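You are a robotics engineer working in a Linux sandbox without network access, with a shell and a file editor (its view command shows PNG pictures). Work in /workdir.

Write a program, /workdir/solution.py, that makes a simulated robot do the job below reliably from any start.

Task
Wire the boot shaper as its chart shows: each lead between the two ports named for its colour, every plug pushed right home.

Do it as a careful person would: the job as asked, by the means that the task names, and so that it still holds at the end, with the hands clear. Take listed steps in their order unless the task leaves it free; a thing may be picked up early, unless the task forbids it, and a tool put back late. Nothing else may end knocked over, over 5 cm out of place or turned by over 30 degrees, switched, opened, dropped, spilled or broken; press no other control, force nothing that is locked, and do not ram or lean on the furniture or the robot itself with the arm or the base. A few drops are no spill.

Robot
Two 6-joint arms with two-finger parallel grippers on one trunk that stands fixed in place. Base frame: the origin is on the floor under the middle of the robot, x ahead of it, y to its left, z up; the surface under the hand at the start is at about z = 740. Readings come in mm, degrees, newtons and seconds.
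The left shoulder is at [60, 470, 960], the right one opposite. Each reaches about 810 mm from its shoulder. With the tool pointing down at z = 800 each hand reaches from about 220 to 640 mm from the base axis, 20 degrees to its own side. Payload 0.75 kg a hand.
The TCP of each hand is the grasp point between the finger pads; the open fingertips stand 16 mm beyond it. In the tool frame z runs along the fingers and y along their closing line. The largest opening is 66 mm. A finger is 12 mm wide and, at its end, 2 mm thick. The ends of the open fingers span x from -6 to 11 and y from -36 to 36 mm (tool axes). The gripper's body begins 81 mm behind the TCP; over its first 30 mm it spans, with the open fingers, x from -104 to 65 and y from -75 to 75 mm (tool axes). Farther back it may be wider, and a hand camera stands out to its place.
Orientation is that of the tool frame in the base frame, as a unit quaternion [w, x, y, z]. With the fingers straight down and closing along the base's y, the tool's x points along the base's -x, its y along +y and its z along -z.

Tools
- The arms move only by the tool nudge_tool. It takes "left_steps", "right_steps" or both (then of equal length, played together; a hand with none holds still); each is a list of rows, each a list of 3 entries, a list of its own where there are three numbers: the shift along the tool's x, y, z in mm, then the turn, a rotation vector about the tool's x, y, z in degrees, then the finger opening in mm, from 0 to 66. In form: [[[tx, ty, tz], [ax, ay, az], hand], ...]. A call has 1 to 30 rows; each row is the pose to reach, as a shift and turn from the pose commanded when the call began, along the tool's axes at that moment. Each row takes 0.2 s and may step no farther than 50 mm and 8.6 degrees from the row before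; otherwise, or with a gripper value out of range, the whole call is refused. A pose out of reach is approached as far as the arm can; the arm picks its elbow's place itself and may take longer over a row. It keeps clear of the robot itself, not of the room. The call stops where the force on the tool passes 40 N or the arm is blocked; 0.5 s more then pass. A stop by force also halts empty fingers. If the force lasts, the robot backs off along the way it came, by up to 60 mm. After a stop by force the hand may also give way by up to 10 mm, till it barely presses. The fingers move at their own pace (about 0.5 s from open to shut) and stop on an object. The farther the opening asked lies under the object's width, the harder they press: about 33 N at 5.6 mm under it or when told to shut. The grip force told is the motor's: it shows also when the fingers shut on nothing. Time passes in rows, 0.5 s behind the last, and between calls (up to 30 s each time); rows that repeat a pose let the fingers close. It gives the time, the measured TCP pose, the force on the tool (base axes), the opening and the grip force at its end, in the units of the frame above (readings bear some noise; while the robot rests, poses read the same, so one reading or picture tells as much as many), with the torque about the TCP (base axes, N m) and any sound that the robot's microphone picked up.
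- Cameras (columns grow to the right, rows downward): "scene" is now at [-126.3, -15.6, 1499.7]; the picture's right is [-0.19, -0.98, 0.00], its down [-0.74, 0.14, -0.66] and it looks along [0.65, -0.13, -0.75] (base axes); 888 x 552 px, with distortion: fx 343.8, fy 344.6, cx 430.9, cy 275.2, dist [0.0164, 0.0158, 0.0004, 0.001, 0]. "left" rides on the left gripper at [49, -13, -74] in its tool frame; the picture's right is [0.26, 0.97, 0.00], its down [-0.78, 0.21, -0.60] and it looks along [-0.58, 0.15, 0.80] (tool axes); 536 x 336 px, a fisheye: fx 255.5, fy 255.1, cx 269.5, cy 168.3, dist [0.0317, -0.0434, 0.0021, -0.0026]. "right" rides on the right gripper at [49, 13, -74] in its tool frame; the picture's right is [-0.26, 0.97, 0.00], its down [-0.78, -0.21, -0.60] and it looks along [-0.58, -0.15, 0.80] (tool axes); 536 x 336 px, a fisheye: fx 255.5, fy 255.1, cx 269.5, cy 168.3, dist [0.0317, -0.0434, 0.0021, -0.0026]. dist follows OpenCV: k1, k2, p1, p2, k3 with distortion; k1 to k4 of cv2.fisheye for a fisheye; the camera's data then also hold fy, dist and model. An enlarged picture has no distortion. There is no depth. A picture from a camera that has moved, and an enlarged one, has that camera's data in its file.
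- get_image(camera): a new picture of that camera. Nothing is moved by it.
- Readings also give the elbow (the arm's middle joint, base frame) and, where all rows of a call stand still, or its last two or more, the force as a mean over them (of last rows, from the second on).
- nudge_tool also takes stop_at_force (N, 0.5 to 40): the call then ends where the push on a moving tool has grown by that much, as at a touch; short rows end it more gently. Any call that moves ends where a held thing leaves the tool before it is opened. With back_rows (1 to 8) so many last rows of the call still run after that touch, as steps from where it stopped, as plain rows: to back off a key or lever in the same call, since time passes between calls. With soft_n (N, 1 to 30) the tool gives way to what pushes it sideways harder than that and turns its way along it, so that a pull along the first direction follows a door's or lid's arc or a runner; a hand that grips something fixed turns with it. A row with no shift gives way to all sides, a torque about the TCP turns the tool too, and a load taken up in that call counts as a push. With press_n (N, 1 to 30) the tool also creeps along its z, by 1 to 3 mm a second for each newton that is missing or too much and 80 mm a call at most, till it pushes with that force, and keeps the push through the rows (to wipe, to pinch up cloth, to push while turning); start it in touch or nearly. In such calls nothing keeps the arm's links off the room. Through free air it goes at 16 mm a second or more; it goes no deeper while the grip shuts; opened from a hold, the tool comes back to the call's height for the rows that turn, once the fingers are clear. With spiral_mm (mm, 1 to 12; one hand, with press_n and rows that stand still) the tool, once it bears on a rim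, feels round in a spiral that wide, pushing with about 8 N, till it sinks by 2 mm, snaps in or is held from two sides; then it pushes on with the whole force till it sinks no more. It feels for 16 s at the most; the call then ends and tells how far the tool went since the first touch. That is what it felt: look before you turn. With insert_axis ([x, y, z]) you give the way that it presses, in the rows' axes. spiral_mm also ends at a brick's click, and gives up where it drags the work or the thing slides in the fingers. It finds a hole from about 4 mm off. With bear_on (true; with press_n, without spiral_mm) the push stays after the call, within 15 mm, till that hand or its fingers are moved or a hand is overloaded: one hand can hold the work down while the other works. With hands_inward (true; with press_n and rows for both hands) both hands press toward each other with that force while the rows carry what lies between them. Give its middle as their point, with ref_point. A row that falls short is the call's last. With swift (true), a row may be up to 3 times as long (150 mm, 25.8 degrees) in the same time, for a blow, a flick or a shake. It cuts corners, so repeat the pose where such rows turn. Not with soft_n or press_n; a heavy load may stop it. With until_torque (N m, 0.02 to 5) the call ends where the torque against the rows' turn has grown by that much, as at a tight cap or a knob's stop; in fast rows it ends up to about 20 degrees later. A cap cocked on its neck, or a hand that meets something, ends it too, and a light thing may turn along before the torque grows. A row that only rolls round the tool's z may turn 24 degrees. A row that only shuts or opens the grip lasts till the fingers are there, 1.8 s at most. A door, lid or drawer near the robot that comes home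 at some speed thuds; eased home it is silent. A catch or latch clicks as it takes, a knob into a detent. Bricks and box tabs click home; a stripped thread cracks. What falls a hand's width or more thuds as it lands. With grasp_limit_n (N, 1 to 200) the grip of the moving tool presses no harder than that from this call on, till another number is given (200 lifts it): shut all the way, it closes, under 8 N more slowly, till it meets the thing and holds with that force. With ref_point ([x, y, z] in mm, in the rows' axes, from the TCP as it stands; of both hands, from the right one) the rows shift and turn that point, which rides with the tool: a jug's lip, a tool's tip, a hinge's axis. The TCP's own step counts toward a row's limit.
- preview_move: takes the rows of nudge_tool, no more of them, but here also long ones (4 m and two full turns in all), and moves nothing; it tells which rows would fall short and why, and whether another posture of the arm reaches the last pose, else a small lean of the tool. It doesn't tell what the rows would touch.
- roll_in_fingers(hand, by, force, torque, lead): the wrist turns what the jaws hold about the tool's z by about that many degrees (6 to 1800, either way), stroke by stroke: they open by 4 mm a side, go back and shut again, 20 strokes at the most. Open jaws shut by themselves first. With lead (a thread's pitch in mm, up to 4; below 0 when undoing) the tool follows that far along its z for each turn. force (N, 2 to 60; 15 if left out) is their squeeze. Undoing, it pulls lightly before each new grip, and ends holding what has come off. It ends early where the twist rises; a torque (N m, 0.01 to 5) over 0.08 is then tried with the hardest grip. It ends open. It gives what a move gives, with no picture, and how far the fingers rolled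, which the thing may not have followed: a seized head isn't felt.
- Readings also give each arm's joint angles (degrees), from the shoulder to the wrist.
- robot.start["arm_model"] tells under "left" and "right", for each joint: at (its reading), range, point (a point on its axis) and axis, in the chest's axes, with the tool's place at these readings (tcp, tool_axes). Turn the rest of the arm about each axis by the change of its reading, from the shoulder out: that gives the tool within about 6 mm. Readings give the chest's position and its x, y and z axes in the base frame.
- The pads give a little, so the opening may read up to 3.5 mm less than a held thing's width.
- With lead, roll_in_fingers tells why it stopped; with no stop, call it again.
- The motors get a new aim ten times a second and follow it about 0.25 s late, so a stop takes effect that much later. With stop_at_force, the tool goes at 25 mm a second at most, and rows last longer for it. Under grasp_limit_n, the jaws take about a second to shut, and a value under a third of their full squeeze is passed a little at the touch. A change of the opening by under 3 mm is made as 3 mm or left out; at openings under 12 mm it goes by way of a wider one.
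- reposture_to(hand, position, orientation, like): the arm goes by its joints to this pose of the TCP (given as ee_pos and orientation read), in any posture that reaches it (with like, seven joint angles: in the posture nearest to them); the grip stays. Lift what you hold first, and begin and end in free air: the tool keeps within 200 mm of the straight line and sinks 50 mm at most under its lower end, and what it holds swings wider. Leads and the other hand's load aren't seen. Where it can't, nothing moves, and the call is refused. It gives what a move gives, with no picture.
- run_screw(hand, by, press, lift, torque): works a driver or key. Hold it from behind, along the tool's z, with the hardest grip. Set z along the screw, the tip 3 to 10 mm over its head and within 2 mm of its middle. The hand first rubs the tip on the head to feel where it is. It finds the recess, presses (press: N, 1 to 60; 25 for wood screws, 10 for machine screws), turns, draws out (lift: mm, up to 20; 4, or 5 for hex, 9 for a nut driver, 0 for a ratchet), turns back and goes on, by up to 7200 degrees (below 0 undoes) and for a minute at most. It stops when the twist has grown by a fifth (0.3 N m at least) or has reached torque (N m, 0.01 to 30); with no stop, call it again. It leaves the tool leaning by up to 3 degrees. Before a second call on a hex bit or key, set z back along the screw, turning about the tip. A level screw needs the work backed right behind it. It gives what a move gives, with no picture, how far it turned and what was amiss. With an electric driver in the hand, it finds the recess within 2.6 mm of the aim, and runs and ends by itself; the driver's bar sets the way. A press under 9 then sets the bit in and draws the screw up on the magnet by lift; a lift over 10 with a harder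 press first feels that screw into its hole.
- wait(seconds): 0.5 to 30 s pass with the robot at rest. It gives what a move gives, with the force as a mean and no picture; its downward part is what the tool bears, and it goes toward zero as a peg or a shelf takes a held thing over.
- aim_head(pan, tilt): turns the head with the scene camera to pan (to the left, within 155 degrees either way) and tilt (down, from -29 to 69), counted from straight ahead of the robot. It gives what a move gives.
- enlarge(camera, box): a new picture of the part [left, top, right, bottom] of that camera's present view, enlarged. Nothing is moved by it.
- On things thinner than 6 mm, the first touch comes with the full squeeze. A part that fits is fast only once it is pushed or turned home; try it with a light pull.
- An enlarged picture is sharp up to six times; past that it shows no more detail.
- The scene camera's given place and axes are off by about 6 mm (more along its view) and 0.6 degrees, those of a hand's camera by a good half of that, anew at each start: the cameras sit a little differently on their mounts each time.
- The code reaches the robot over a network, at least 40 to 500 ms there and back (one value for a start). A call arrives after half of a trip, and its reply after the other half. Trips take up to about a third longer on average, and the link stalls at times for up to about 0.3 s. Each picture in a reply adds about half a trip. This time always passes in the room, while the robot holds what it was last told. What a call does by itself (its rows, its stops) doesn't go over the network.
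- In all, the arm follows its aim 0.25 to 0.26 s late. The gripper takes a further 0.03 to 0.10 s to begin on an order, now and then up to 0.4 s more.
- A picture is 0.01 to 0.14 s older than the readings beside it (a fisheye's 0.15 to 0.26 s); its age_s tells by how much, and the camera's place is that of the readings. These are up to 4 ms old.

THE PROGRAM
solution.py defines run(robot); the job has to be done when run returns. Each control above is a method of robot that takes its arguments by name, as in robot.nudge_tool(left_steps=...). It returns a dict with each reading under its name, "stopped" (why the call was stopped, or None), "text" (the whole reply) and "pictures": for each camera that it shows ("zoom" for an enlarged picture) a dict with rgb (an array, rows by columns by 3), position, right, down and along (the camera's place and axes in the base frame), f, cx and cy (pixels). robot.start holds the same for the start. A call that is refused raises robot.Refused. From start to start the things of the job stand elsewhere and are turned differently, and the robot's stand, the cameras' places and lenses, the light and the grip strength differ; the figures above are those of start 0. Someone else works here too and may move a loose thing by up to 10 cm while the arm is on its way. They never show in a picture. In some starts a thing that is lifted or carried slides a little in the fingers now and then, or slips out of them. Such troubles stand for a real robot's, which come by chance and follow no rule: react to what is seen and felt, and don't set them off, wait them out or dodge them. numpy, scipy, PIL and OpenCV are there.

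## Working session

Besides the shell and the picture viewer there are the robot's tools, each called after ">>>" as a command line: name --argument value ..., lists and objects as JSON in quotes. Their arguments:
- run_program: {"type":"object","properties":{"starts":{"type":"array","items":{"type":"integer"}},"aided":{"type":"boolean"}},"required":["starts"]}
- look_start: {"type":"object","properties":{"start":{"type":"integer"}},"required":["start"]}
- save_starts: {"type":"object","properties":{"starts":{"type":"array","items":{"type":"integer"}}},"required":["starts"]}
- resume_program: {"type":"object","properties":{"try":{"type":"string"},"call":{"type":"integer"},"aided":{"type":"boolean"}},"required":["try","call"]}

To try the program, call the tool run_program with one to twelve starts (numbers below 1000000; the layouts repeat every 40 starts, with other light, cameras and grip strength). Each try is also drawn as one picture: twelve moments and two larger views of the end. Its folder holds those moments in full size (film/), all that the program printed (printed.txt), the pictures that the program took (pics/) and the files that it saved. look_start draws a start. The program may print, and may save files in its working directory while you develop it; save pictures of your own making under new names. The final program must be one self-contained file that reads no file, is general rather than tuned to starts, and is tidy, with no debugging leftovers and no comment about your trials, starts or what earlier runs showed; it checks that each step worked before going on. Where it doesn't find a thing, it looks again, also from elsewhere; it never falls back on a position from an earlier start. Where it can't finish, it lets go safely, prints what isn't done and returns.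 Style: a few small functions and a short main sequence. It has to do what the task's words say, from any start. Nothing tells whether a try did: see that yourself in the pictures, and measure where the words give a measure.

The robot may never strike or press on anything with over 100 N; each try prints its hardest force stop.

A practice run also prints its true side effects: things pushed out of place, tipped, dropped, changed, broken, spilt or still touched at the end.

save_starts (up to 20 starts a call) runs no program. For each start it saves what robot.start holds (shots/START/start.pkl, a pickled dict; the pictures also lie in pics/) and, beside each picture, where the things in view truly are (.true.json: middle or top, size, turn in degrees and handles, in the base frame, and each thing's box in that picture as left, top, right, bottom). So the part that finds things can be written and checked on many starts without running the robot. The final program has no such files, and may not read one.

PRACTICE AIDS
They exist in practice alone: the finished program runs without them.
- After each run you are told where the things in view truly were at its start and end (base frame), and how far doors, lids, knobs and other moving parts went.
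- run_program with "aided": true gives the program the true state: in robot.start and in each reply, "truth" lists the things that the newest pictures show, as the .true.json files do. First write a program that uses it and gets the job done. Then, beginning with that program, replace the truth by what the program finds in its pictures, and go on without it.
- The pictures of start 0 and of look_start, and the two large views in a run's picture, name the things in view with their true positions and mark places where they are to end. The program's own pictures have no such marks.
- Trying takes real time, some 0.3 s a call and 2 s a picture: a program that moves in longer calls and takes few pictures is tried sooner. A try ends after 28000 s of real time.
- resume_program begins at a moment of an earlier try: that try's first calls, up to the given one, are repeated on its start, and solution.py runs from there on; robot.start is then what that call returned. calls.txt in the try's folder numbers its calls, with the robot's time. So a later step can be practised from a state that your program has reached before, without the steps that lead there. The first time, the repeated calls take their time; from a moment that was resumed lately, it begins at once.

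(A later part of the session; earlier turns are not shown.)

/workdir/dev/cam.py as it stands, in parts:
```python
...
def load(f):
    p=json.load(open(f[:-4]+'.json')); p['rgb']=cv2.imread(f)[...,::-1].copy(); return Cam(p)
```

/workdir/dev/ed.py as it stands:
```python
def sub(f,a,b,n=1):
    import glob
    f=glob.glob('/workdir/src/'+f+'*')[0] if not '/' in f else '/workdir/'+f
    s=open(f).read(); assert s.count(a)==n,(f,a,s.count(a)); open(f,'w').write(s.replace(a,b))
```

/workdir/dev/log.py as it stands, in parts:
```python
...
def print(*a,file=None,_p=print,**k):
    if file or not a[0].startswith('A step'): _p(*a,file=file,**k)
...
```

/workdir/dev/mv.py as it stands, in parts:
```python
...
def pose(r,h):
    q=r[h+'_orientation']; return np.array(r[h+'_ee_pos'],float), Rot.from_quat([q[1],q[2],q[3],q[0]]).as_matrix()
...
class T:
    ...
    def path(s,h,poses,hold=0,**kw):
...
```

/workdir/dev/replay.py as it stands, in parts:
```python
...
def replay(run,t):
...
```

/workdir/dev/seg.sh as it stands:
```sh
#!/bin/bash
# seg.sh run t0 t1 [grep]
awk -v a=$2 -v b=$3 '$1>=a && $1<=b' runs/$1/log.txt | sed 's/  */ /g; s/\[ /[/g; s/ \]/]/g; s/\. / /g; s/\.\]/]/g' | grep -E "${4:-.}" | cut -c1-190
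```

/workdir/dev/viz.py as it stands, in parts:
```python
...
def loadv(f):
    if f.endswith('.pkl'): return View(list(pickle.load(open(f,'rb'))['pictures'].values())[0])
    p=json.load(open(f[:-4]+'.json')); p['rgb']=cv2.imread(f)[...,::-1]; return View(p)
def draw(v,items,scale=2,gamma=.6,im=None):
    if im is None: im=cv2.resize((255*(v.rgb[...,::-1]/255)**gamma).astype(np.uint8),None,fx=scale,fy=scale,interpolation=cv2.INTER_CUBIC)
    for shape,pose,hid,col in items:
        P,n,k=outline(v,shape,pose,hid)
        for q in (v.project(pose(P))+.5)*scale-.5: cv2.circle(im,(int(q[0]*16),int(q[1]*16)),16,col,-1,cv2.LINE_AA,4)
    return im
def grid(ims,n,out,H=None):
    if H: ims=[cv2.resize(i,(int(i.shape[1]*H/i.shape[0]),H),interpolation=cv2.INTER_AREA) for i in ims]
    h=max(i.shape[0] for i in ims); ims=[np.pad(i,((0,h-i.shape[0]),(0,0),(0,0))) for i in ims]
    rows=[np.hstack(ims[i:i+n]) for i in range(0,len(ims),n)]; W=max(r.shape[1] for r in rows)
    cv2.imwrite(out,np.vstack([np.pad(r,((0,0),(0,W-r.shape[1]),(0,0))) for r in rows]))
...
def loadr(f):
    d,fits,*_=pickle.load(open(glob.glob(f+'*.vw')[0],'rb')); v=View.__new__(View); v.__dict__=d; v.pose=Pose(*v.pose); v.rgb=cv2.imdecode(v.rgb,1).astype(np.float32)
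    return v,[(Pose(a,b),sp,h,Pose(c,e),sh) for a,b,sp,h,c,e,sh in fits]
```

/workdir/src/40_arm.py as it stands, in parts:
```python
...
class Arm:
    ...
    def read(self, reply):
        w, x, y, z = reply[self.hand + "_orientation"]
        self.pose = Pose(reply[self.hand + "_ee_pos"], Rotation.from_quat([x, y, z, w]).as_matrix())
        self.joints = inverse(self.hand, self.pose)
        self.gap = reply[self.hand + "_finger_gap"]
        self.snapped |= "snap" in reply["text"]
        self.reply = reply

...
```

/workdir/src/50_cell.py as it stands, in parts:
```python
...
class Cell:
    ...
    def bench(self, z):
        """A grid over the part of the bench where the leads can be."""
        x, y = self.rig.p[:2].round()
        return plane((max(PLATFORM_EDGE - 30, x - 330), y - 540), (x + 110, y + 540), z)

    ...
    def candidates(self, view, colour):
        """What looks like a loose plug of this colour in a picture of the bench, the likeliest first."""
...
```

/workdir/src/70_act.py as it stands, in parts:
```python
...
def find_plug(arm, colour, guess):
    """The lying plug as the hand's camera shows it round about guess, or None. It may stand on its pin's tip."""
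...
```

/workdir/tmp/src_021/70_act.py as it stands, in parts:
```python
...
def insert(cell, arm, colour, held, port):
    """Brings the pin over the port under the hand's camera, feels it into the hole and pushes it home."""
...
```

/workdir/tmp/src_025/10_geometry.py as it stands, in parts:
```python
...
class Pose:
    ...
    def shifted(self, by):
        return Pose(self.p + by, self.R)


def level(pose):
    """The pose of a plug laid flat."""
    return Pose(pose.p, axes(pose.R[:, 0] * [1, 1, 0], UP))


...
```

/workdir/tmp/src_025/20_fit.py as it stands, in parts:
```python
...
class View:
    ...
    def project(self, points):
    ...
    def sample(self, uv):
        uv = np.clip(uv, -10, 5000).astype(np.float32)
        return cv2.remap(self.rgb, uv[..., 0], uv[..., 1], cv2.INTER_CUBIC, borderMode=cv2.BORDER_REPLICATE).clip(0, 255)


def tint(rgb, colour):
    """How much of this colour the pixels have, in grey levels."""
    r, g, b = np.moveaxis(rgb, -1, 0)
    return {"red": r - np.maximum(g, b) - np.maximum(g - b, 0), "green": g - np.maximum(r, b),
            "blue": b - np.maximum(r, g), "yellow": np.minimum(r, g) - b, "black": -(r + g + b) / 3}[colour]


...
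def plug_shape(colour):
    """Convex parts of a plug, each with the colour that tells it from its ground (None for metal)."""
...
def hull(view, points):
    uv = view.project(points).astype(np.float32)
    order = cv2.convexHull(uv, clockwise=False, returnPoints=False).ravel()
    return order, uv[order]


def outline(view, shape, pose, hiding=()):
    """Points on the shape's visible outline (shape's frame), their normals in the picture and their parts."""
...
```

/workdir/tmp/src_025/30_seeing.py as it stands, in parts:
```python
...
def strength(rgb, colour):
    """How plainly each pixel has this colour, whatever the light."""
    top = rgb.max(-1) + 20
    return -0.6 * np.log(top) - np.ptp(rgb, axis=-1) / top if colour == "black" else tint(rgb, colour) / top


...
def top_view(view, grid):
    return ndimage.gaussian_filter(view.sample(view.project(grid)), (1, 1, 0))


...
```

View /workdir/tmp/a.png

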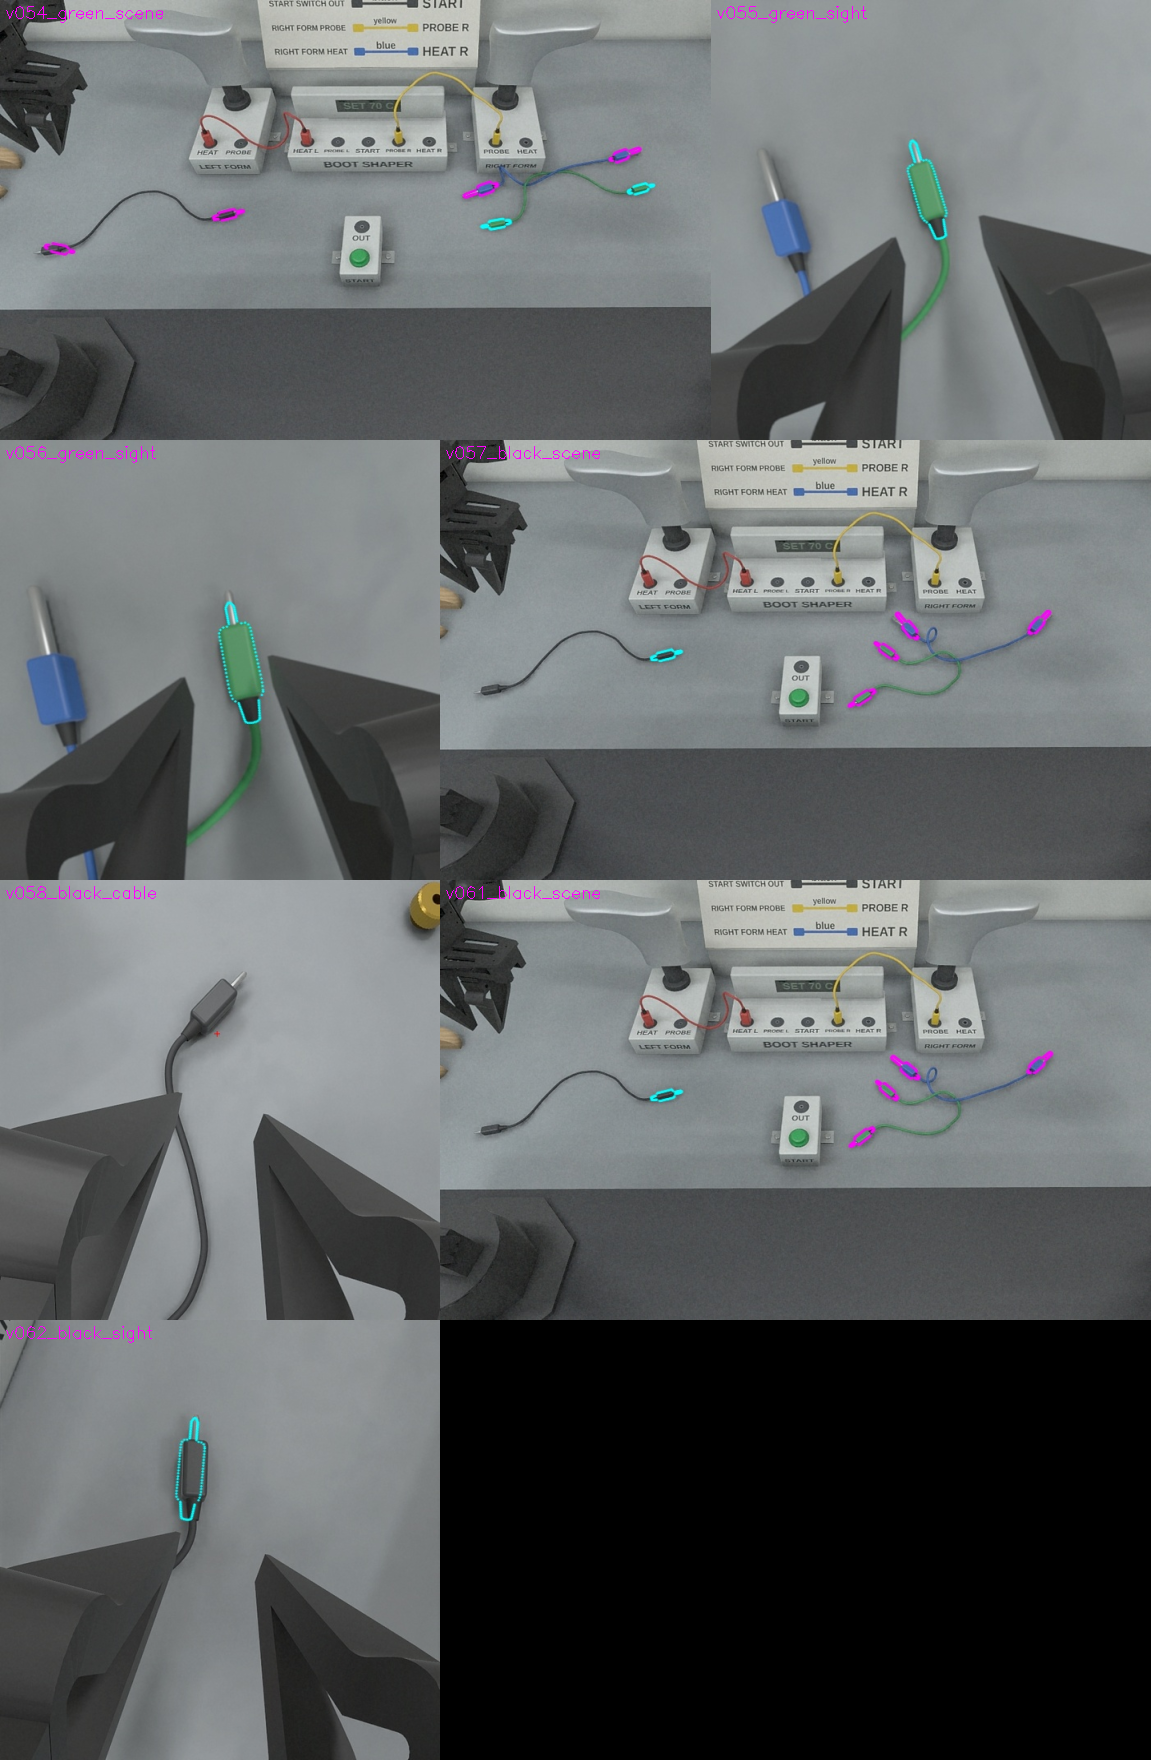

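```bash
cd /workdir && cat dev/viz.py dev/replay.py; ls dev; awk '$2>=445 && $2<=456' runs/027_start8/calls.txt; ls runs/027_start8/pics | sed -n '150,170p'
```

```text
import glob,pickle,json
for _f in sorted(glob.glob('/workdir/src/[1-8]*.py')): exec(compile(open(_f).read(),_f,'exec'))
np.set_printoptions(precision=2,suppress=True,linewidth=170)
def loadv(f):
    if f.endswith('.pkl'): return View(list(pickle.load(open(f,'rb'))['pictures'].values())[0])
    p=json.load(open(f[:-4]+'.json')); p['rgb']=cv2.imread(f)[...,::-1]; return View(p)
def draw(v,items,scale=2,gamma=.6,im=None):
    if im is None: im=cv2.resize((255*(v.rgb[...,::-1]/255)**gamma).astype(np.uint8),None,fx=scale,fy=scale,interpolation=cv2.INTER_CUBIC)
    for shape,pose,hid,col in items:
        P,n,k=outline(v,shape,pose,hid)
        for q in (v.project(pose(P))+.5)*scale-.5: cv2.circle(im,(int(q[0]*16),int(q[1]*16)),16,col,-1,cv2.LINE_AA,4)
    return im
def grid(ims,n,out,H=None):
    if H: ims=[cv2.resize(i,(int(i.shape[1]*H/i.shape[0]),H),interpolation=cv2.INTER_AREA) for i in ims]
    h=max(i.shape[0] for i in ims); ims=[np.pad(i,((0,h-i.shape[0]),(0,0),(0,0))) for i in ims]
    rows=[np.hstack(ims[i:i+n]) for i in range(0,len(ims),n)]; W=max(r.shape[1] for r in rows)
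    cv2.imwrite(out,np.vstack([np.pad(r,((0,0),(0,W-r.shape[1]),(0,0))) for r in rows]))
def tool(r,h):
    q=r[h+'_orientation']; return Pose(r[h+'_ee_pos'],Rotation.from_quat([q[1],q[2],q[3],q[0]]).as_matrix())
def loadw(f):
    v=View.__new__(View); v.__dict__=pickle.load(open(f,'rb')); v.pose=Pose(*v.pose); return v
def loadr(f):
    d,fits,*_=pickle.load(open(glob.glob(f+'*.vw')[0],'rb')); v=View.__new__(View); v.__dict__=d; v.pose=Pose(*v.pose); v.rgb=cv2.imdecode(v.rgb,1).astype(np.float32)
    return v,[(Pose(a,b),sp,h,Pose(c,e),sh) for a,b,sp,h,c,e,sh in fits]
# replay(run, t): Cell as at the survey of that time
exec(open('/workdir/dev/viz.py').read())
import re,sys,time
yaw=lambda p:int(np.degrees(np.arctan2(p.R[1,0],p.R[0,0])))
F=lambda p:p and f"({p.p[0]:.0f},{p.p[1]:.0f},{p.p[2]:.0f} y{yaw(p)})"
class Rb: pass
def replay(run,t):
    d='/workdir/runs/'+run; st=min(glob.glob(d+'/state_*'),key=lambda f:abs(float(f.split('_')[-1][:-4])-t)); t=float(st.split('_')[-1][:-4])
    line=next(l for l in open(d+'/log.txt') if ' SURVEY ' in l and float(l.split()[0])>=t-.05); p=line.split()
    rb=Rb(); rb.start=pickle.load(open('/workdir/shots/0/start.pkl','rb')); c=Cell(rb)
    c.home,c.tries,c.shift,c.shifts,rig,_=pickle.load(open(st,'rb'))[:6]; c.rig=Pose(*rig)
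    if c.shifts: c.rig=c.rig.shifted(np.median(c.shifts,0)*(1,1,0)-c.shift)
    c.view=loadr(f'{d}/{p[2]}')[0]; col=p[3]
    c.loose={k:c.candidates(c.view,k)[:len(c.open_ports(k))] for k in CHART}; c.cables=c.trace(c.view,c.bench(BENCH+2))
    c.loose[col]=[Pose((x,y,z),about(2,a)) for x,y,z,a in (map(float,m) for m in re.findall(r'\((-?\d+),(-?\d+),(\d+) y(-?\d+)',line))]
    return c,col
def show(m):
    if m is None: return 'None'
    if m.grasp.kind is None: return f'{m.hand} SWEEP {F(m.target)} c{m.grasp.cost} z{(m.target@m.grasp.tool).R[:,2]} -> {F(m.spot@m.grasp.tool.inv)}'
    g=m.grasp; return f"{m.hand} {'CABLE ' if m.by_cable else ''}{F(m.target)} t{g.tilt}/{g.turned} r{g.rear} c{g.cost:.0f} -> {F(m.spot and m.spot@g.squared.tool.inv)} {m.port}"
base.py
before.py
cam.py
cat.py
downs.py
ed.py
few.py
fr.py
fr2.py
fr3.py
head.py
ins.sh
kin.py
log.py
mates.py
mv.py
neck.py
only.py
picks.py
piv.py
pushes.py
replay.py
scenes.py
seat.py
seg.sh
sum.py
sweep.py
t1.py
t10.py
t11.py
t12.py
t13.py
t14.py
t15.py
t16.py
t17.py
t18.py
t2.py
t20.py
t21.py
t22.py
t23.py
t24.py
t25.py
t26.py
t27.py
t28.py
t3.py
t30.py
t31.py
t32.py
t33.py
t34.py
t35.py
t4.py
t5.py
t6.py
t7.py
t8.py
t9.py
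viz.py
x1.py
x2.py
x3.py
x4.py
x5.py
x6.py
x7.py
x_common.py
x_pick.py
218 447.2 s nudge_tool
219 454.1 s nudge_tool
220 455.2 s reposture_to
221 455.6 s enlarge
265_zoom.png
270_zoom.json
270_zoom.png
272_zoom.json
272_zoom.png
273_zoom.json
273_zoom.png
274_zoom.json
274_zoom.png
275_zoom.json
275_zoom.png
276_zoom.json
276_zoom.png
278_zoom.json
278_zoom.png
283_zoom.json
283_zoom.png
284_zoom.json
284_zoom.png
286_zoom.json
286_zoom.png
```

```bash
cd /workdir && cat > tmp/t.py <<'EOF'
exec(open('/workdir/dev/viz.py').read())
ims=[]
for n in (272,273):
    v=loadv(f'runs/027_start8/pics/{n}_zoom.png'); h,w=v.rgb.shape[:2]; print(v.rgb.shape)
    c=v.rgb[h//2-70:h//2+70,w//2-130:w//2+130]; ims.append(cv2.resize(c[...,::-1].astype(np.uint8),None,fx=3,fy=3,interpolation=cv2.INTER_CUBIC))
    print(c.mean(2)[40:100:3,130].astype(int))
for n in ('v058','v062','v063','v066'):
    v=loadr('runs/027_start8/'+n)[0]; print(v.rgb.shape)
    ims.append(cv2.resize(v.rgb[...,::-1].astype(np.uint8),None,fx=.75,fy=.75)[:420])
v=loadr('runs/027_start8/v058')[0]; print(v.rgb.mean(2)[180,190:240].astype(int))
grid(ims[:2]+[np.hstack(ims[2:])],2,'tmp/a.png')
EOF
python tmp/t.py
```

```text
(549, 888, 3)
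[96 95 95 87 57 38 44 44 40 35 40 43 48 48 31 29 27 26 23 27]
(549, 888, 3)
[108 102 100  99  95  89  89  96  26  34  41  42  47  34  29  21  25  23  26  38]
(536, 536, 3)
(536, 536, 3)
(536, 536, 3)
(536, 536, 3)
[138 136 136 136 138 136 135 135 137 137 135 136 137 137 134 132 131 132 131 131 132 132 131 128 129 126 122 120 122 120 117 116 117 122 115  45  32  41  49  52  52  51
  48  48  45  40  37  35  31  29]
```

View /workdir/tmp/a.png

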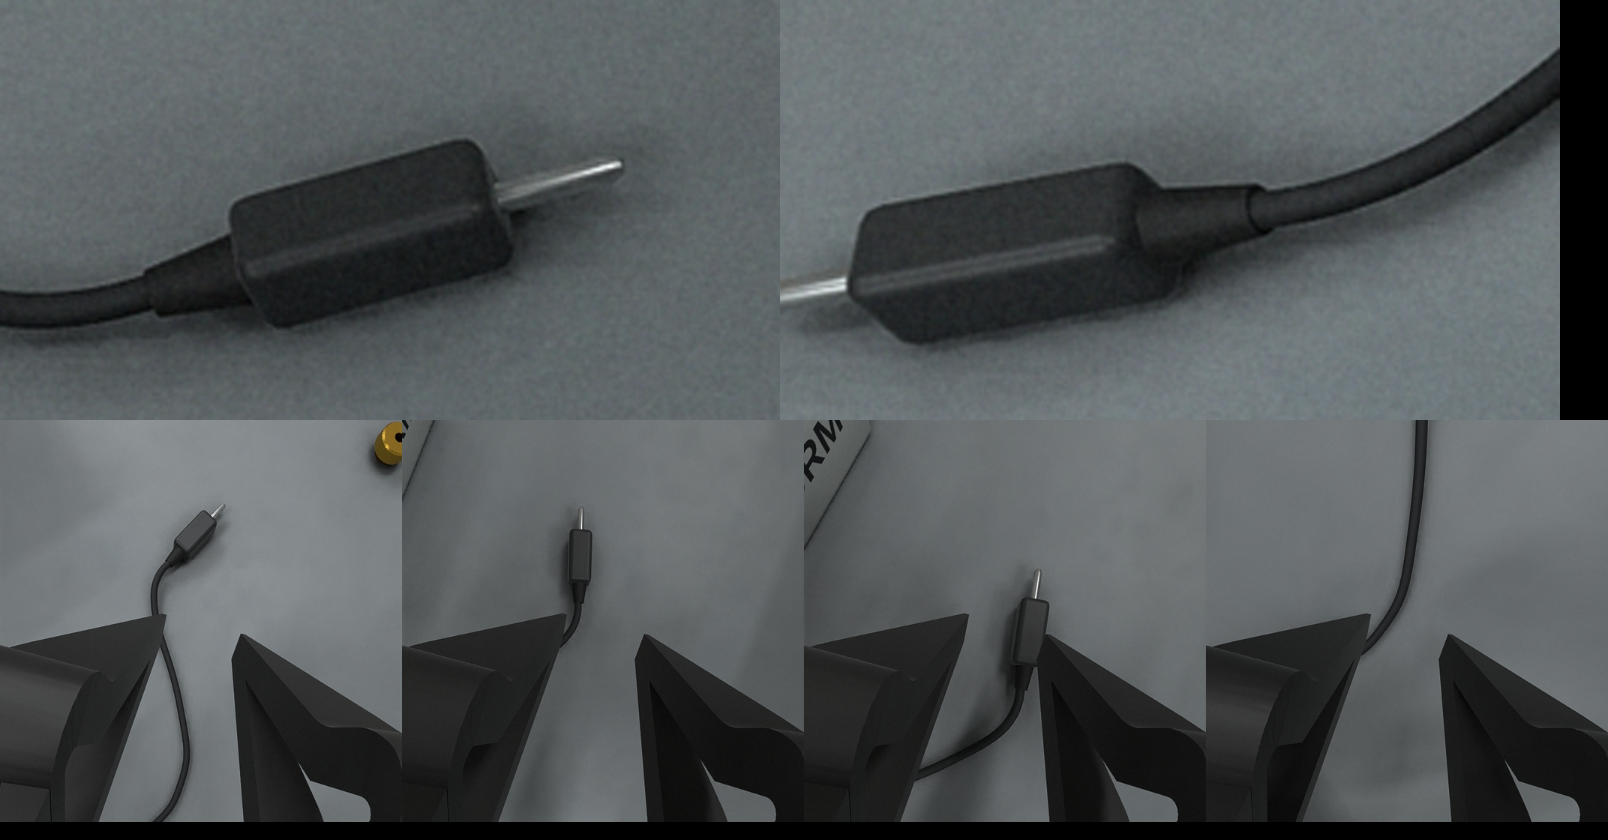

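```bash
cd /workdir && cat > dev/t40.py <<'EOF'
exec(open('/workdir/dev/viz.py').read())
import sys,os,time
for f in sys.argv[2:]: exec(open(f).read())
col=sys.argv[1]
files=sorted(glob.glob(f'runs/02[5-9]_*/v*_{col}_sight.vw'))
if col!='black': files=files[::3]
class A:
    def look(s): return s.v
    def fingers(s): return s.h
res=[];ims=[]; _s=sight
def sight(*a,**k):
    global last; last=_s(*a,**k); return last
for f in files:
    v=loadr(f[:-3])[0]; gp,gR,h=pickle.load(open(f,'rb'))[2]; a=A(); a.v=v; a.h=h
    r=find_plug(a,col,level(Pose(gp,gR))); p,s=last; res.append(s)
    if s[0]<.85 or r is None:
        im=draw(v,[(plug_shape(col),p,h,(255,255,0) if r else (0,0,255))],1); u=np.clip(v.project(p.p).astype(int),110,425); im=im[u[1]-110:u[1]+110,u[0]-110:u[0]+110].copy()
        cv2.putText(im,f[6:8]+f[14:22].replace('_','')+' '+str((s*100).astype(int)),(2,12),0,.4,(0,255,255)); ims.append(im)
res=np.array(res); print(len(res),'mean',res.mean(0),'body<.85',(res[:,0]<.85).sum(),'<.7',(res[:,0]<.7).sum())
if ims: grid(ims[:40],8,'tmp/a.png')
EOF
time python dev/t40.py black
```

```text
96 mean [0.83 0.86 0.92] body<.85 36 <.7 23
real	1m0.079s
user	1m33.824s
sys	0m0.164s
```

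View /workdir/tmp/a.png

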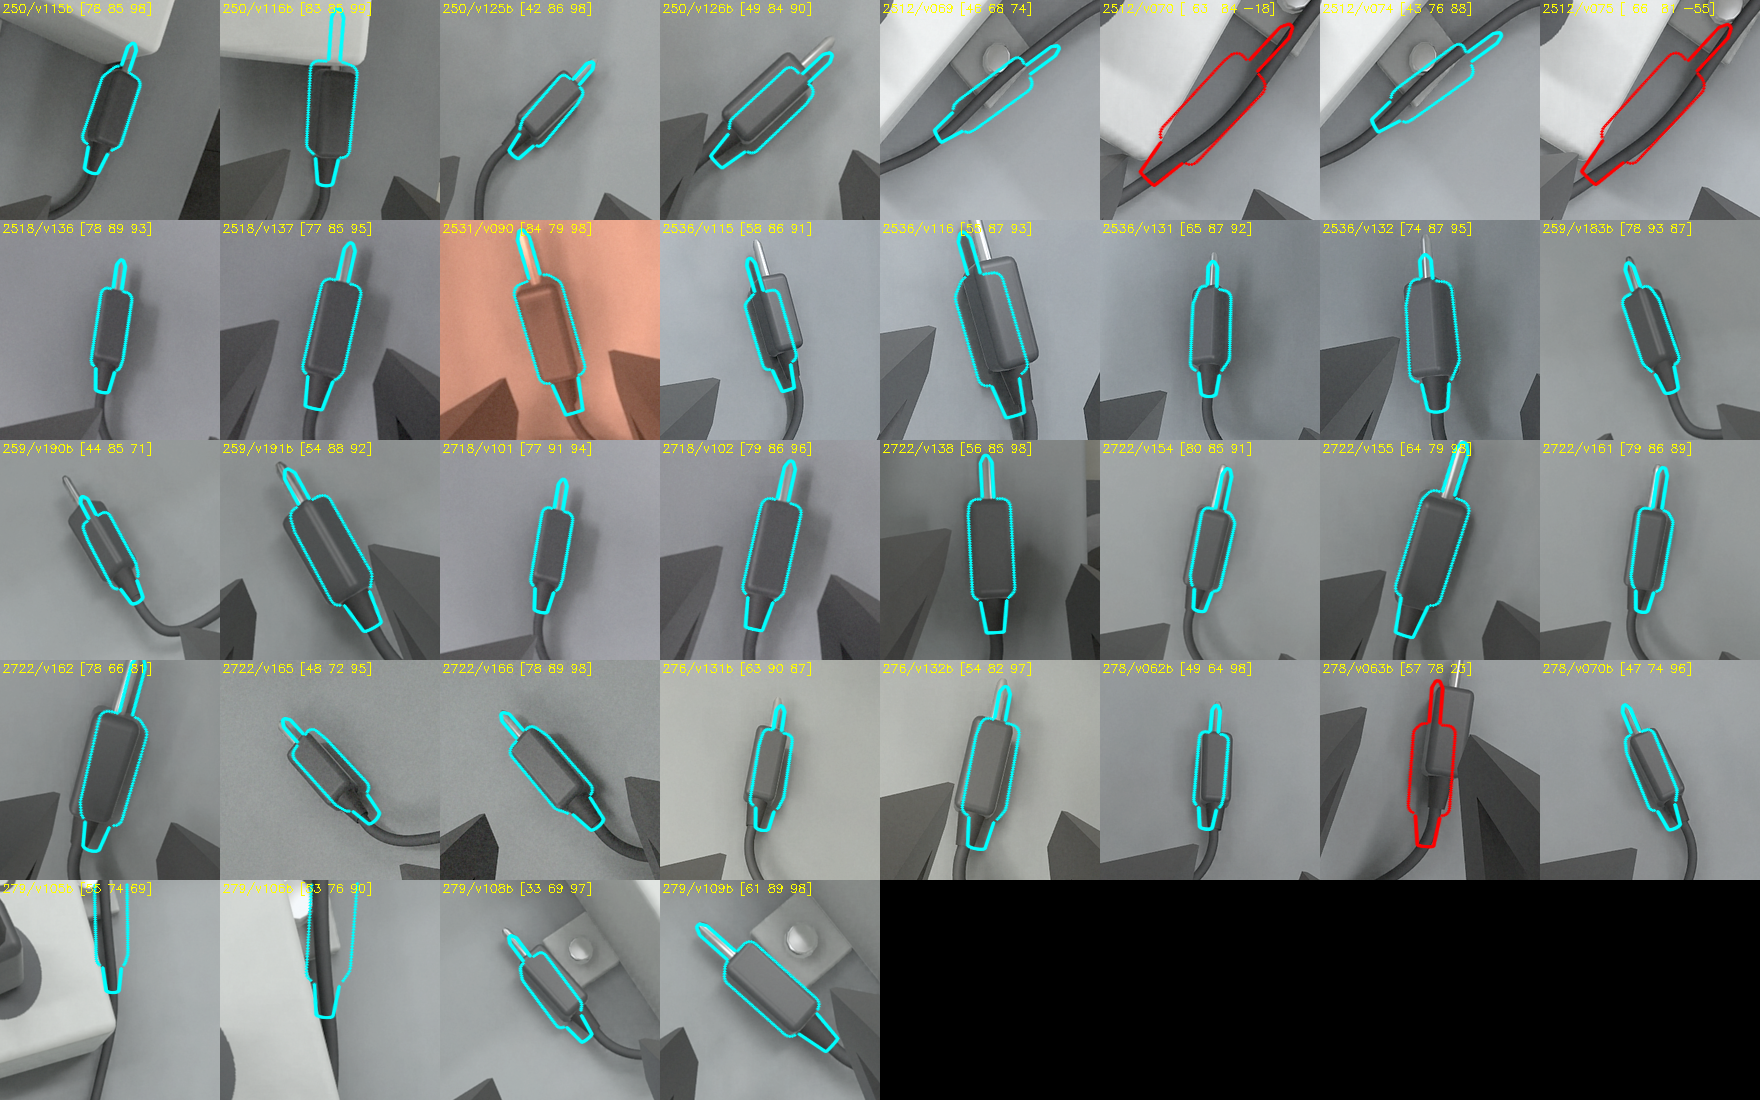

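```bash
cd /workdir && cp -r src tmp/src_027 && cat > tmp/va.py <<'EOF'
import os
HP,FL,NEG,SK,SH=[float(x) for x in os.environ.get('P','8,.012,0,.02,0').split(',')]
def edge_profiles(view, uv, normals, colours, offsets):
    along = normals[:, ::-1] * [1, -1]
    line = uv[:, None] + offsets[:, None] * normals[:, None]
    rgb = sum(view.sample(line + s * along[:, None]) for s in (-1.5, 0, 1.5)) / 3
    level = ndimage.gaussian_filter1d(rgb.max(2), 4, axis=1) + 25
    slope = np.zeros(line.shape[:2])
    for colour in set(colours):
        rows = np.array([c == colour for c in colours])
        fall = -ndimage.gaussian_filter1d(tint(rgb[rows], colour or "black"), 1.6, axis=1, order=1)
        slope[rows] = np.maximum(fall, -NEG*fall*(colour=='black')) if colour else np.abs(fall)
    if HP: slope = slope - ndimage.grey_opening(slope,(1,int(HP)))
    slope /= level
    return slope / (ndimage.maximum_filter1d(slope, 9, axis=1) + FL)
def seek(view, shape, guesses, hiding, radius):
    rgb = cv2.pyrDown(view.rgb)
    clear = np.ones(rgb.shape[:2], np.float32)
    for part in hiding:
        cv2.fillConvexPoly(clear, (hull(view, part)[1] / 2).astype(np.int32), 0)
    fields = []
    for _, colour in shape:
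        paint = strength(rgb, colour or "black")
        if SH: paint = paint - ndimage.gaussian_filter(paint,SH)
        fall = -ndimage.gaussian_filter(paint, 1, (0, 1)) - 1j * ndimage.gaussian_filter(paint, 1, (1, 0))
        fall *= cv2.erode(clear, np.ones((5, 5))) / (np.abs(fall) + SK)
        fields.append(np.pad(fall if colour else fall ** 2, radius))
    found = []
    for guess in guesses:
        points, normals, parts = outline(view, shape, guess)
        score = np.zeros((2 * radius + 1, 2 * radius + 1))
        for (u, v), normal, k in zip((view.project(guess(points)) / 2).astype(int), normals @ (1, -1j), parts):
            window = fields[k][v:v + 2 * radius + 1, u:u + 2 * radius + 1]
            score += (window * normal).real if shape[k][1] else 0.7 * (window * normal ** 2).real
        shift = 2 * (np.array(np.unravel_index(score.argmax(), score.shape))[::-1] - radius)
        depth = view.pose.inv(guess.p)[2]
        found.append((score.max(), guess.shifted(view.pose.R[:, :2] @ (shift * depth / view.f))))
    return [pose for _, pose in sorted(found, key=lambda match: -match[0])]
EOF
export OMP_NUM_THREADS=1 OPENBLAS_NUM_THREADS=1; (for P in 11,.012,0,.02,0 11,.02,.6,.02,0; do echo $P $(P=$P python dev/t40.py black tmp/va.py); done) & (for P in 11,.02,0,.02,3 11,.02,.6,.02,3; do echo $P $(P=$P python dev/t40.py black tmp/va.py); done); wait; P=11,.02,.6,.02,3 python dev/t40.py black tmp/va.py
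```

```text
11,.012,0,.02,0 96 mean [0.83 0.86 0.93] body<.85 38 <.7 23
11,.02,0,.02,3 96 mean [0.82 0.86 0.94] body<.85 41 <.7 26
11,.02,.6,.02,3 96 mean [0.83 0.86 0.93] body<.85 40 <.7 26
11,.02,.6,.02,0 96 mean [0.83 0.86 0.94] body<.85 39 <.7 24
96 mean [0.83 0.86 0.93] body<.85 40 <.7 26
```

View /workdir/tmp/a.png

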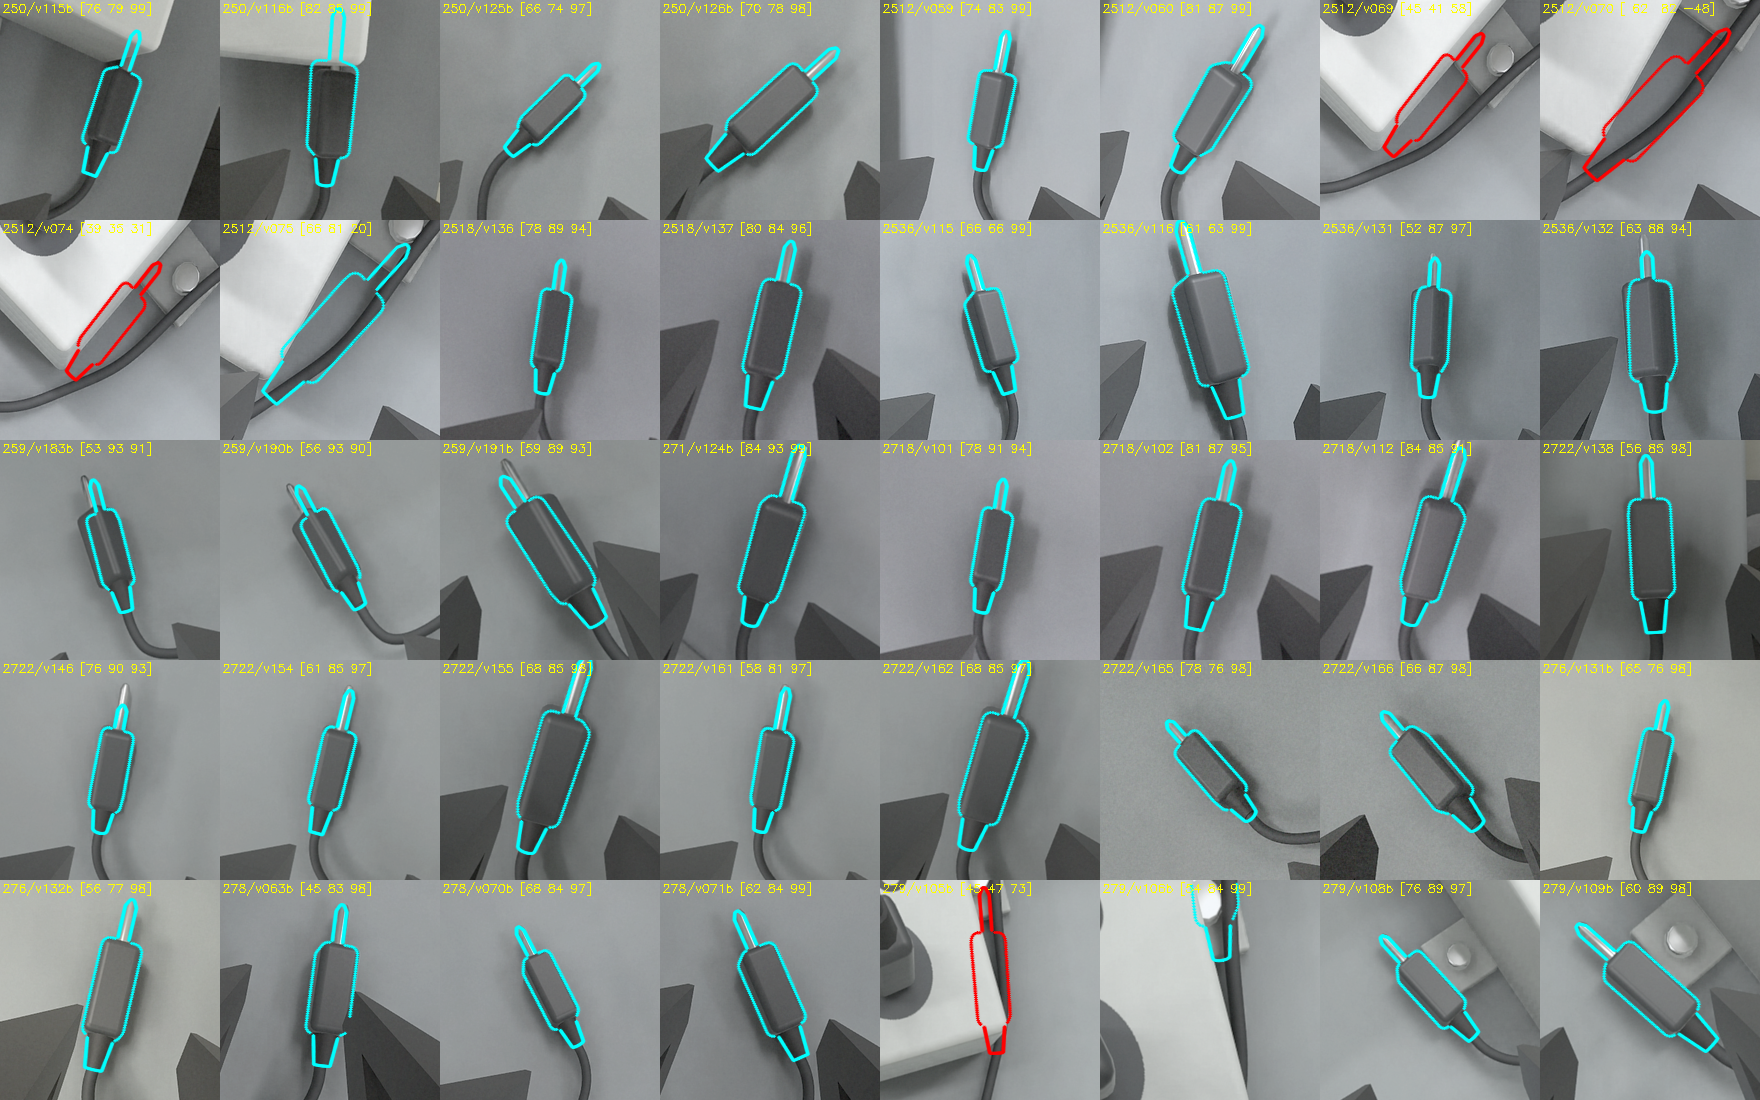

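```bash
cd /workdir && cat dev/ed.py; cat > dev/surv.py <<'EOF'
import sys,re,numpy as np,collections
n=collections.Counter()
for d in sys.argv[1:]:
    L=open(d+'/log.txt').read().split('\n')
    for i,l in enumerate(L):
        if ' SURVEY ' not in l: continue
        p=l.split(); a,b=l.split('| true')
        seen=[np.array(list(map(int,m))) for m in re.findall(r'\((-?\d+),(-?\d+),(\d+)',a)]
        true=[np.array(list(map(int,m))) for m in re.findall(r'\[(-?\d+), (-?\d+), (\d+)\]t(\d+)',b)]
        true=[t for t in true if t[3]>12 or t[2]<780]; n[p[3]]+=1
        miss=[t.tolist() for t in true if all(np.hypot(*(t[:2]-s[:2]))>30 for s in seen)]
        ghost=[s.tolist() for s in seen if all(np.hypot(*(t[:2]-s[:2]))>30 for t in true)]
        if miss or ghost: print(d[5:].replace('_start','/'),p[0],p[2],p[3],'miss',miss,'ghost',ghost)
print(n)
EOF
python dev/surv.py runs/027_* runs/025_*
```

```text
def sub(f,a,b,n=1):
    import glob
    f=glob.glob('/workdir/src/'+f+'*')[0] if not '/' in f else '/workdir/'+f
    s=open(f).read(); assert s.count(a)==n,(f,a,s.count(a)); open(f,'w').write(s.replace(a,b))
027/1 880.4 v103 green miss [[605, 164, 796, 103]] ghost []
027/1 922.9 v108 green miss [[605, 164, 796, 103]] ghost []
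027/1 1129.9 v133 green miss [[605, 164, 796, 103]] ghost []
027/1 1172.9 v138 green miss [[605, 164, 796, 103]] ghost []
027/1 1215.5 v143 green miss [[605, 164, 796, 103]] ghost []
027/1 1263.5 v148 green miss [[605, 164, 796, 103]] ghost []
027/1 1307.4 v153 green miss [[605, 164, 796, 103]] ghost []
027/12 180.7 v024 yellow miss [[206, -14, 746, 90], [216, -293, 746, 90]] ghost []
027/12 378.8 v045 black miss [[239, 516, 746, 90]] ghost []
027/12 428.8 v048 black miss [] ghost [[270, 239, 746]]
027/12 957.5 v117 green miss [[304, 165, 749, 75], [509, -63, 763, 28]] ghost []
027/12 1011.4 v120 green miss [[220, 46, 748, 97]] ghost []
027/31 140.4 v025 blue miss [[512, -467, 747, 90]] ghost []
027/31 161.3 v027 blue miss [[512, -467, 747, 90]] ghost []
027/31 182.6 v029 blue miss [[512, -467, 747, 90]] ghost []
027/6 764.4 v101 black miss [[272, 204, 746, 90]] ghost []
027/6 811.0 v104 black miss [[298, 484, 746, 90]] ghost []
027/6 933.6 v120 black miss [[304, 183, 746, 90]] ghost []
027/6 983.4 v123 black miss [[367, 216, 746, 90]] ghost []
027/8 455.2 v057 black miss [[326, 624, 746, 90]] ghost []
027/8 478.0 v059 black miss [[326, 624, 746, 90]] ghost []
027/8 500.5 v061 black miss [[326, 624, 746, 90]] ghost []
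027/8 530.7 v064 black miss [[326, 624, 746, 90]] ghost []
027/8 556.7 v067 black miss [[326, 624, 746, 90]] ghost []
027/8 579.4 v069 black miss [[326, 624, 746, 90]] ghost []
027/8 617.3 v072 black miss [[326, 624, 746, 90]] ghost []
027/9 868.6 v104 black miss [[260, 46, 746, 90]] ghost [[331, -19, 746]]
025/0 666.7 v081 blue miss [[480, -486, 748, 81]] ghost []
025/0 949.0 v114 black miss [[258, 273, 746, 90]] ghost [[303, -89, 746]]
025/12 246.1 v031 yellow miss [[206, -14, 746, 90], [216, -293, 746, 90]] ghost []
025/12 303.5 v035 yellow miss [[217, -294, 746, 90]] ghost []
025/12 562.9 v068 black miss [[200, 194, 746, 90]] ghost [[275, 144, 746]]
025/12 589.9 v071 black miss [[200, 194, 746, 90]] ghost [[264, 142, 759]]
025/12 589.9 v072 black miss [[200, 194, 746, 90]] ghost [[264, 142, 759]]
025/12 589.9 v073 black miss [[200, 194, 746, 90]] ghost [[275, 144, 746]]
025/12 627.3 v076 black miss [[200, 194, 746, 90]] ghost [[243, 143, 759]]
025/12 627.3 v077 black miss [[200, 194, 746, 90]] ghost []
025/36 246.4 v047 yellow miss [[215, -110, 746, 90], [222, -389, 746, 90]] ghost []
025/36 396.1 v063 yellow miss [[445, -314, 756, 54]] ghost []
025/36 723.9 v114 black miss [] ghost [[548, -152, 746]]
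025/9 1002.2 v159 green miss [[646, 130, 747, 90]] ghost []
Counter({'green': 73, 'black': 61, 'blue': 58, 'yellow': 53, 'red': 46})
```

```bash
cd /workdir && python - <<'EOF'
import sys; sys.path.insert(0,'dev')
from ed import sub
sub('20','''        slope[rows] = np.maximum(fall, 0) if colour else np.abs(fall)
    slope /= level
    return slope / (ndimage.maximum_filter1d(slope, 9, axis=1) + 0.008)''','''        slope[rows] = np.maximum(fall, -{None: 1, "black": 0.6}.get(colour, 0) * fall)
    sharp = (slope - ndimage.grey_opening(slope, (1, 11))) / level
    return sharp / (ndimage.maximum_filter1d(sharp, 9, axis=1) + 0.015)''')
sub('20','''"""Edge strength, 0 to 1, along each normal."""''','''"""Edge strength, 0 to 1, along each normal. The soft edges of shadows count for little."""''')
sub('30','''        paint = strength(rgb, colour or "black")
''','''        paint = strength(rgb, colour or "black")
        paint = paint - ndimage.gaussian_filter(paint, 3)
''')
EOF
cat runs/027_start8/pics/272_zoom.json | head -c 700; echo; dev/seg.sh 027_start6 764 984 'SURVEY|conf' | cut -c1-260
```

```text
{"position": [-131.5, 0.0, 1490.8], "right": [0.0007, -1.0, 0.0], "down": [-0.8188, -0.0005, -0.5741], "along": [0.5741, 0.0004, -0.8188], "f": 2662.2, "cx": 1458.2, "cy": 299.8, "age_s": 0.053}
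 764.4 SURVEY v101 black (296,473,746 y84 p0) | true [295, 483, 746]t90 [272, 204, 746]t90
 764.4 conf (296,473,747 y84 p0)3.7/0.97 (296,459,747 y-72 p0)2.5/0.46 (644,-111,747 y-174 p0)2.7/0.59 (644,-112,747 y-12 p0)2.8/0.45 (290,441,743 y-96 p0)2.7/0.39 (296,445,747 y96 p0)2.1/0.
 811.0 SURVEY v104 black (323,248,746 y-96 p0) | true [298, 484, 746]t90 [321, 252, 746]t90
 811.0 conf (297,463,743 y-78 p0)2.5/0.33 (302,466,746 y96 p0)2.8/0.67 (644,-110,747 y-174 p0)2.6/0.58 (644,-109,746 y-6 p0)2.9/0.52 (565,239,752 y-174 p0)2.2/0.40 (562,249,750 y18 p0)2.0/0.
 854.5 SURVEY v107 black (321,238,746 y-126 p0) (341,409,746 y108 p0) | true [337, 424, 746]t90 [318, 242, 746]t90
 854.5 conf (321,239,745 y-126 p0)3.7/0.95 (324,242,746 y66 p0)2.6/0.55 (644,-108,747 y-174 p0)2.7/0.59 (643,-110,747 y-12 p0)2.9/0.47 (385,10,746 y-168 p0)2.5/0.52 (391,8,750 y30 p0)2.0/0.3
 933.6 SURVEY v120 black | true [394, 50, 797]t0 [304, 183, 746]t90
 933.6 conf (391,92,741 y-42 p0)3.1/0.62 (383,88,755 y-30 p-40)2.6/0.39 (391,90,741 y162 p0)2.8/0.47 (381,87,754 y156 p-40)2.5/0.39 (644,-108,746 y-174 p0)2.9/0.60 (638,-108,765 y150 p-40)1.
 983.4 SURVEY v123 black | true [394, 50, 797]t0 [367, 216, 746]t90
 983.4 conf (471,46,741 y-90 p0)2.7/0.59 (460,40,755 y-60 p-40)2.7/0.56 (478,46,746 y90 p0)2.1/0.16 (461,46,755 y96 p-40)2.1/0.47 (644,-108,747 y-174 p0)2.6/0.58 (629,-110,760 y150 p-40)2.0/
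```

```bash
cd /workdir && cat > dev/t41.py <<'EOF'
exec(open('/workdir/dev/replay.py').read())
for f in sys.argv[1:]: exec(open(f).read())
ims=[]; ranks=[]
for d in sorted(glob.glob('runs/02[5-9]_*')+glob.glob('runs/03*')):
    if not glob.glob(d+'/state_*'): continue
    done=set()
    for l in open(d+'/log.txt'):
        p=l.split()
        if len(p)>3 and p[1]=='SURVEY' and p[3]=='black':
            true=[np.array(list(map(int,m))) for m in re.findall(r'\[(-?\d+), (-?\d+), (\d+)\]t(\d+)',l.split('| true')[1])]
            true=[t for t in true if t[2]<780 and t[0]>235]
            key=str(true)
            if key in done: continue
            done.add(key)
            t0=max(x for x in (float(f.split('_')[-1][:-4]) for f in glob.glob(d+'/state_*')) if x<=float(p[0])+.05)
            c,col=replay(d[5:],t0); cs=c.candidates(c.view,'black')
            for t in true:
                r=next((k for k,q in enumerate(cs) if np.hypot(*(q.p-t[:3])[:2])<24),9); ranks.append(r)
                if r>=len(true):
                    g=c.bench(746); tv=top_view(c.view,g); im=(255*(tv[...,::-1]/255)**.7).astype(np.uint8).copy()
                    for k,q in enumerate(cs[:6]):
                        u=(q.p-g[0,0])[[1,0]]; cv2.arrowedLine(im,tuple(u.astype(int).tolist()),tuple((u+18*q.R[[1,0],0]).astype(int).tolist()),(0,0,255)); cv2.putText(im,str(k),tuple((u+(8,-8)).astype(int).tolist()),0,.4,(0,255,255))
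                    u=(t[:3]-g[0,0])[[1,0]].astype(int); im=np.pad(im,((150,150),(150,150),(0,0)))[u[1]+50:u[1]+250,u[0]:u[0]+300]
                    im=cv2.resize(im,None,fx=1.5,fy=1.5); cv2.putText(im,f'{d[5:]} {p[2]} r{r}',(2,12),0,.5,(255,0,255)); ims.append(im)
print(np.bincount(ranks)); grid(ims[:16],4,'tmp/a.png')
EOF
time python dev/t41.py
```

```text
[39 20  3  1  1  0  1  0  1  3]
real	1m7.521s
user	1m7.163s
sys	0m1.204s
```

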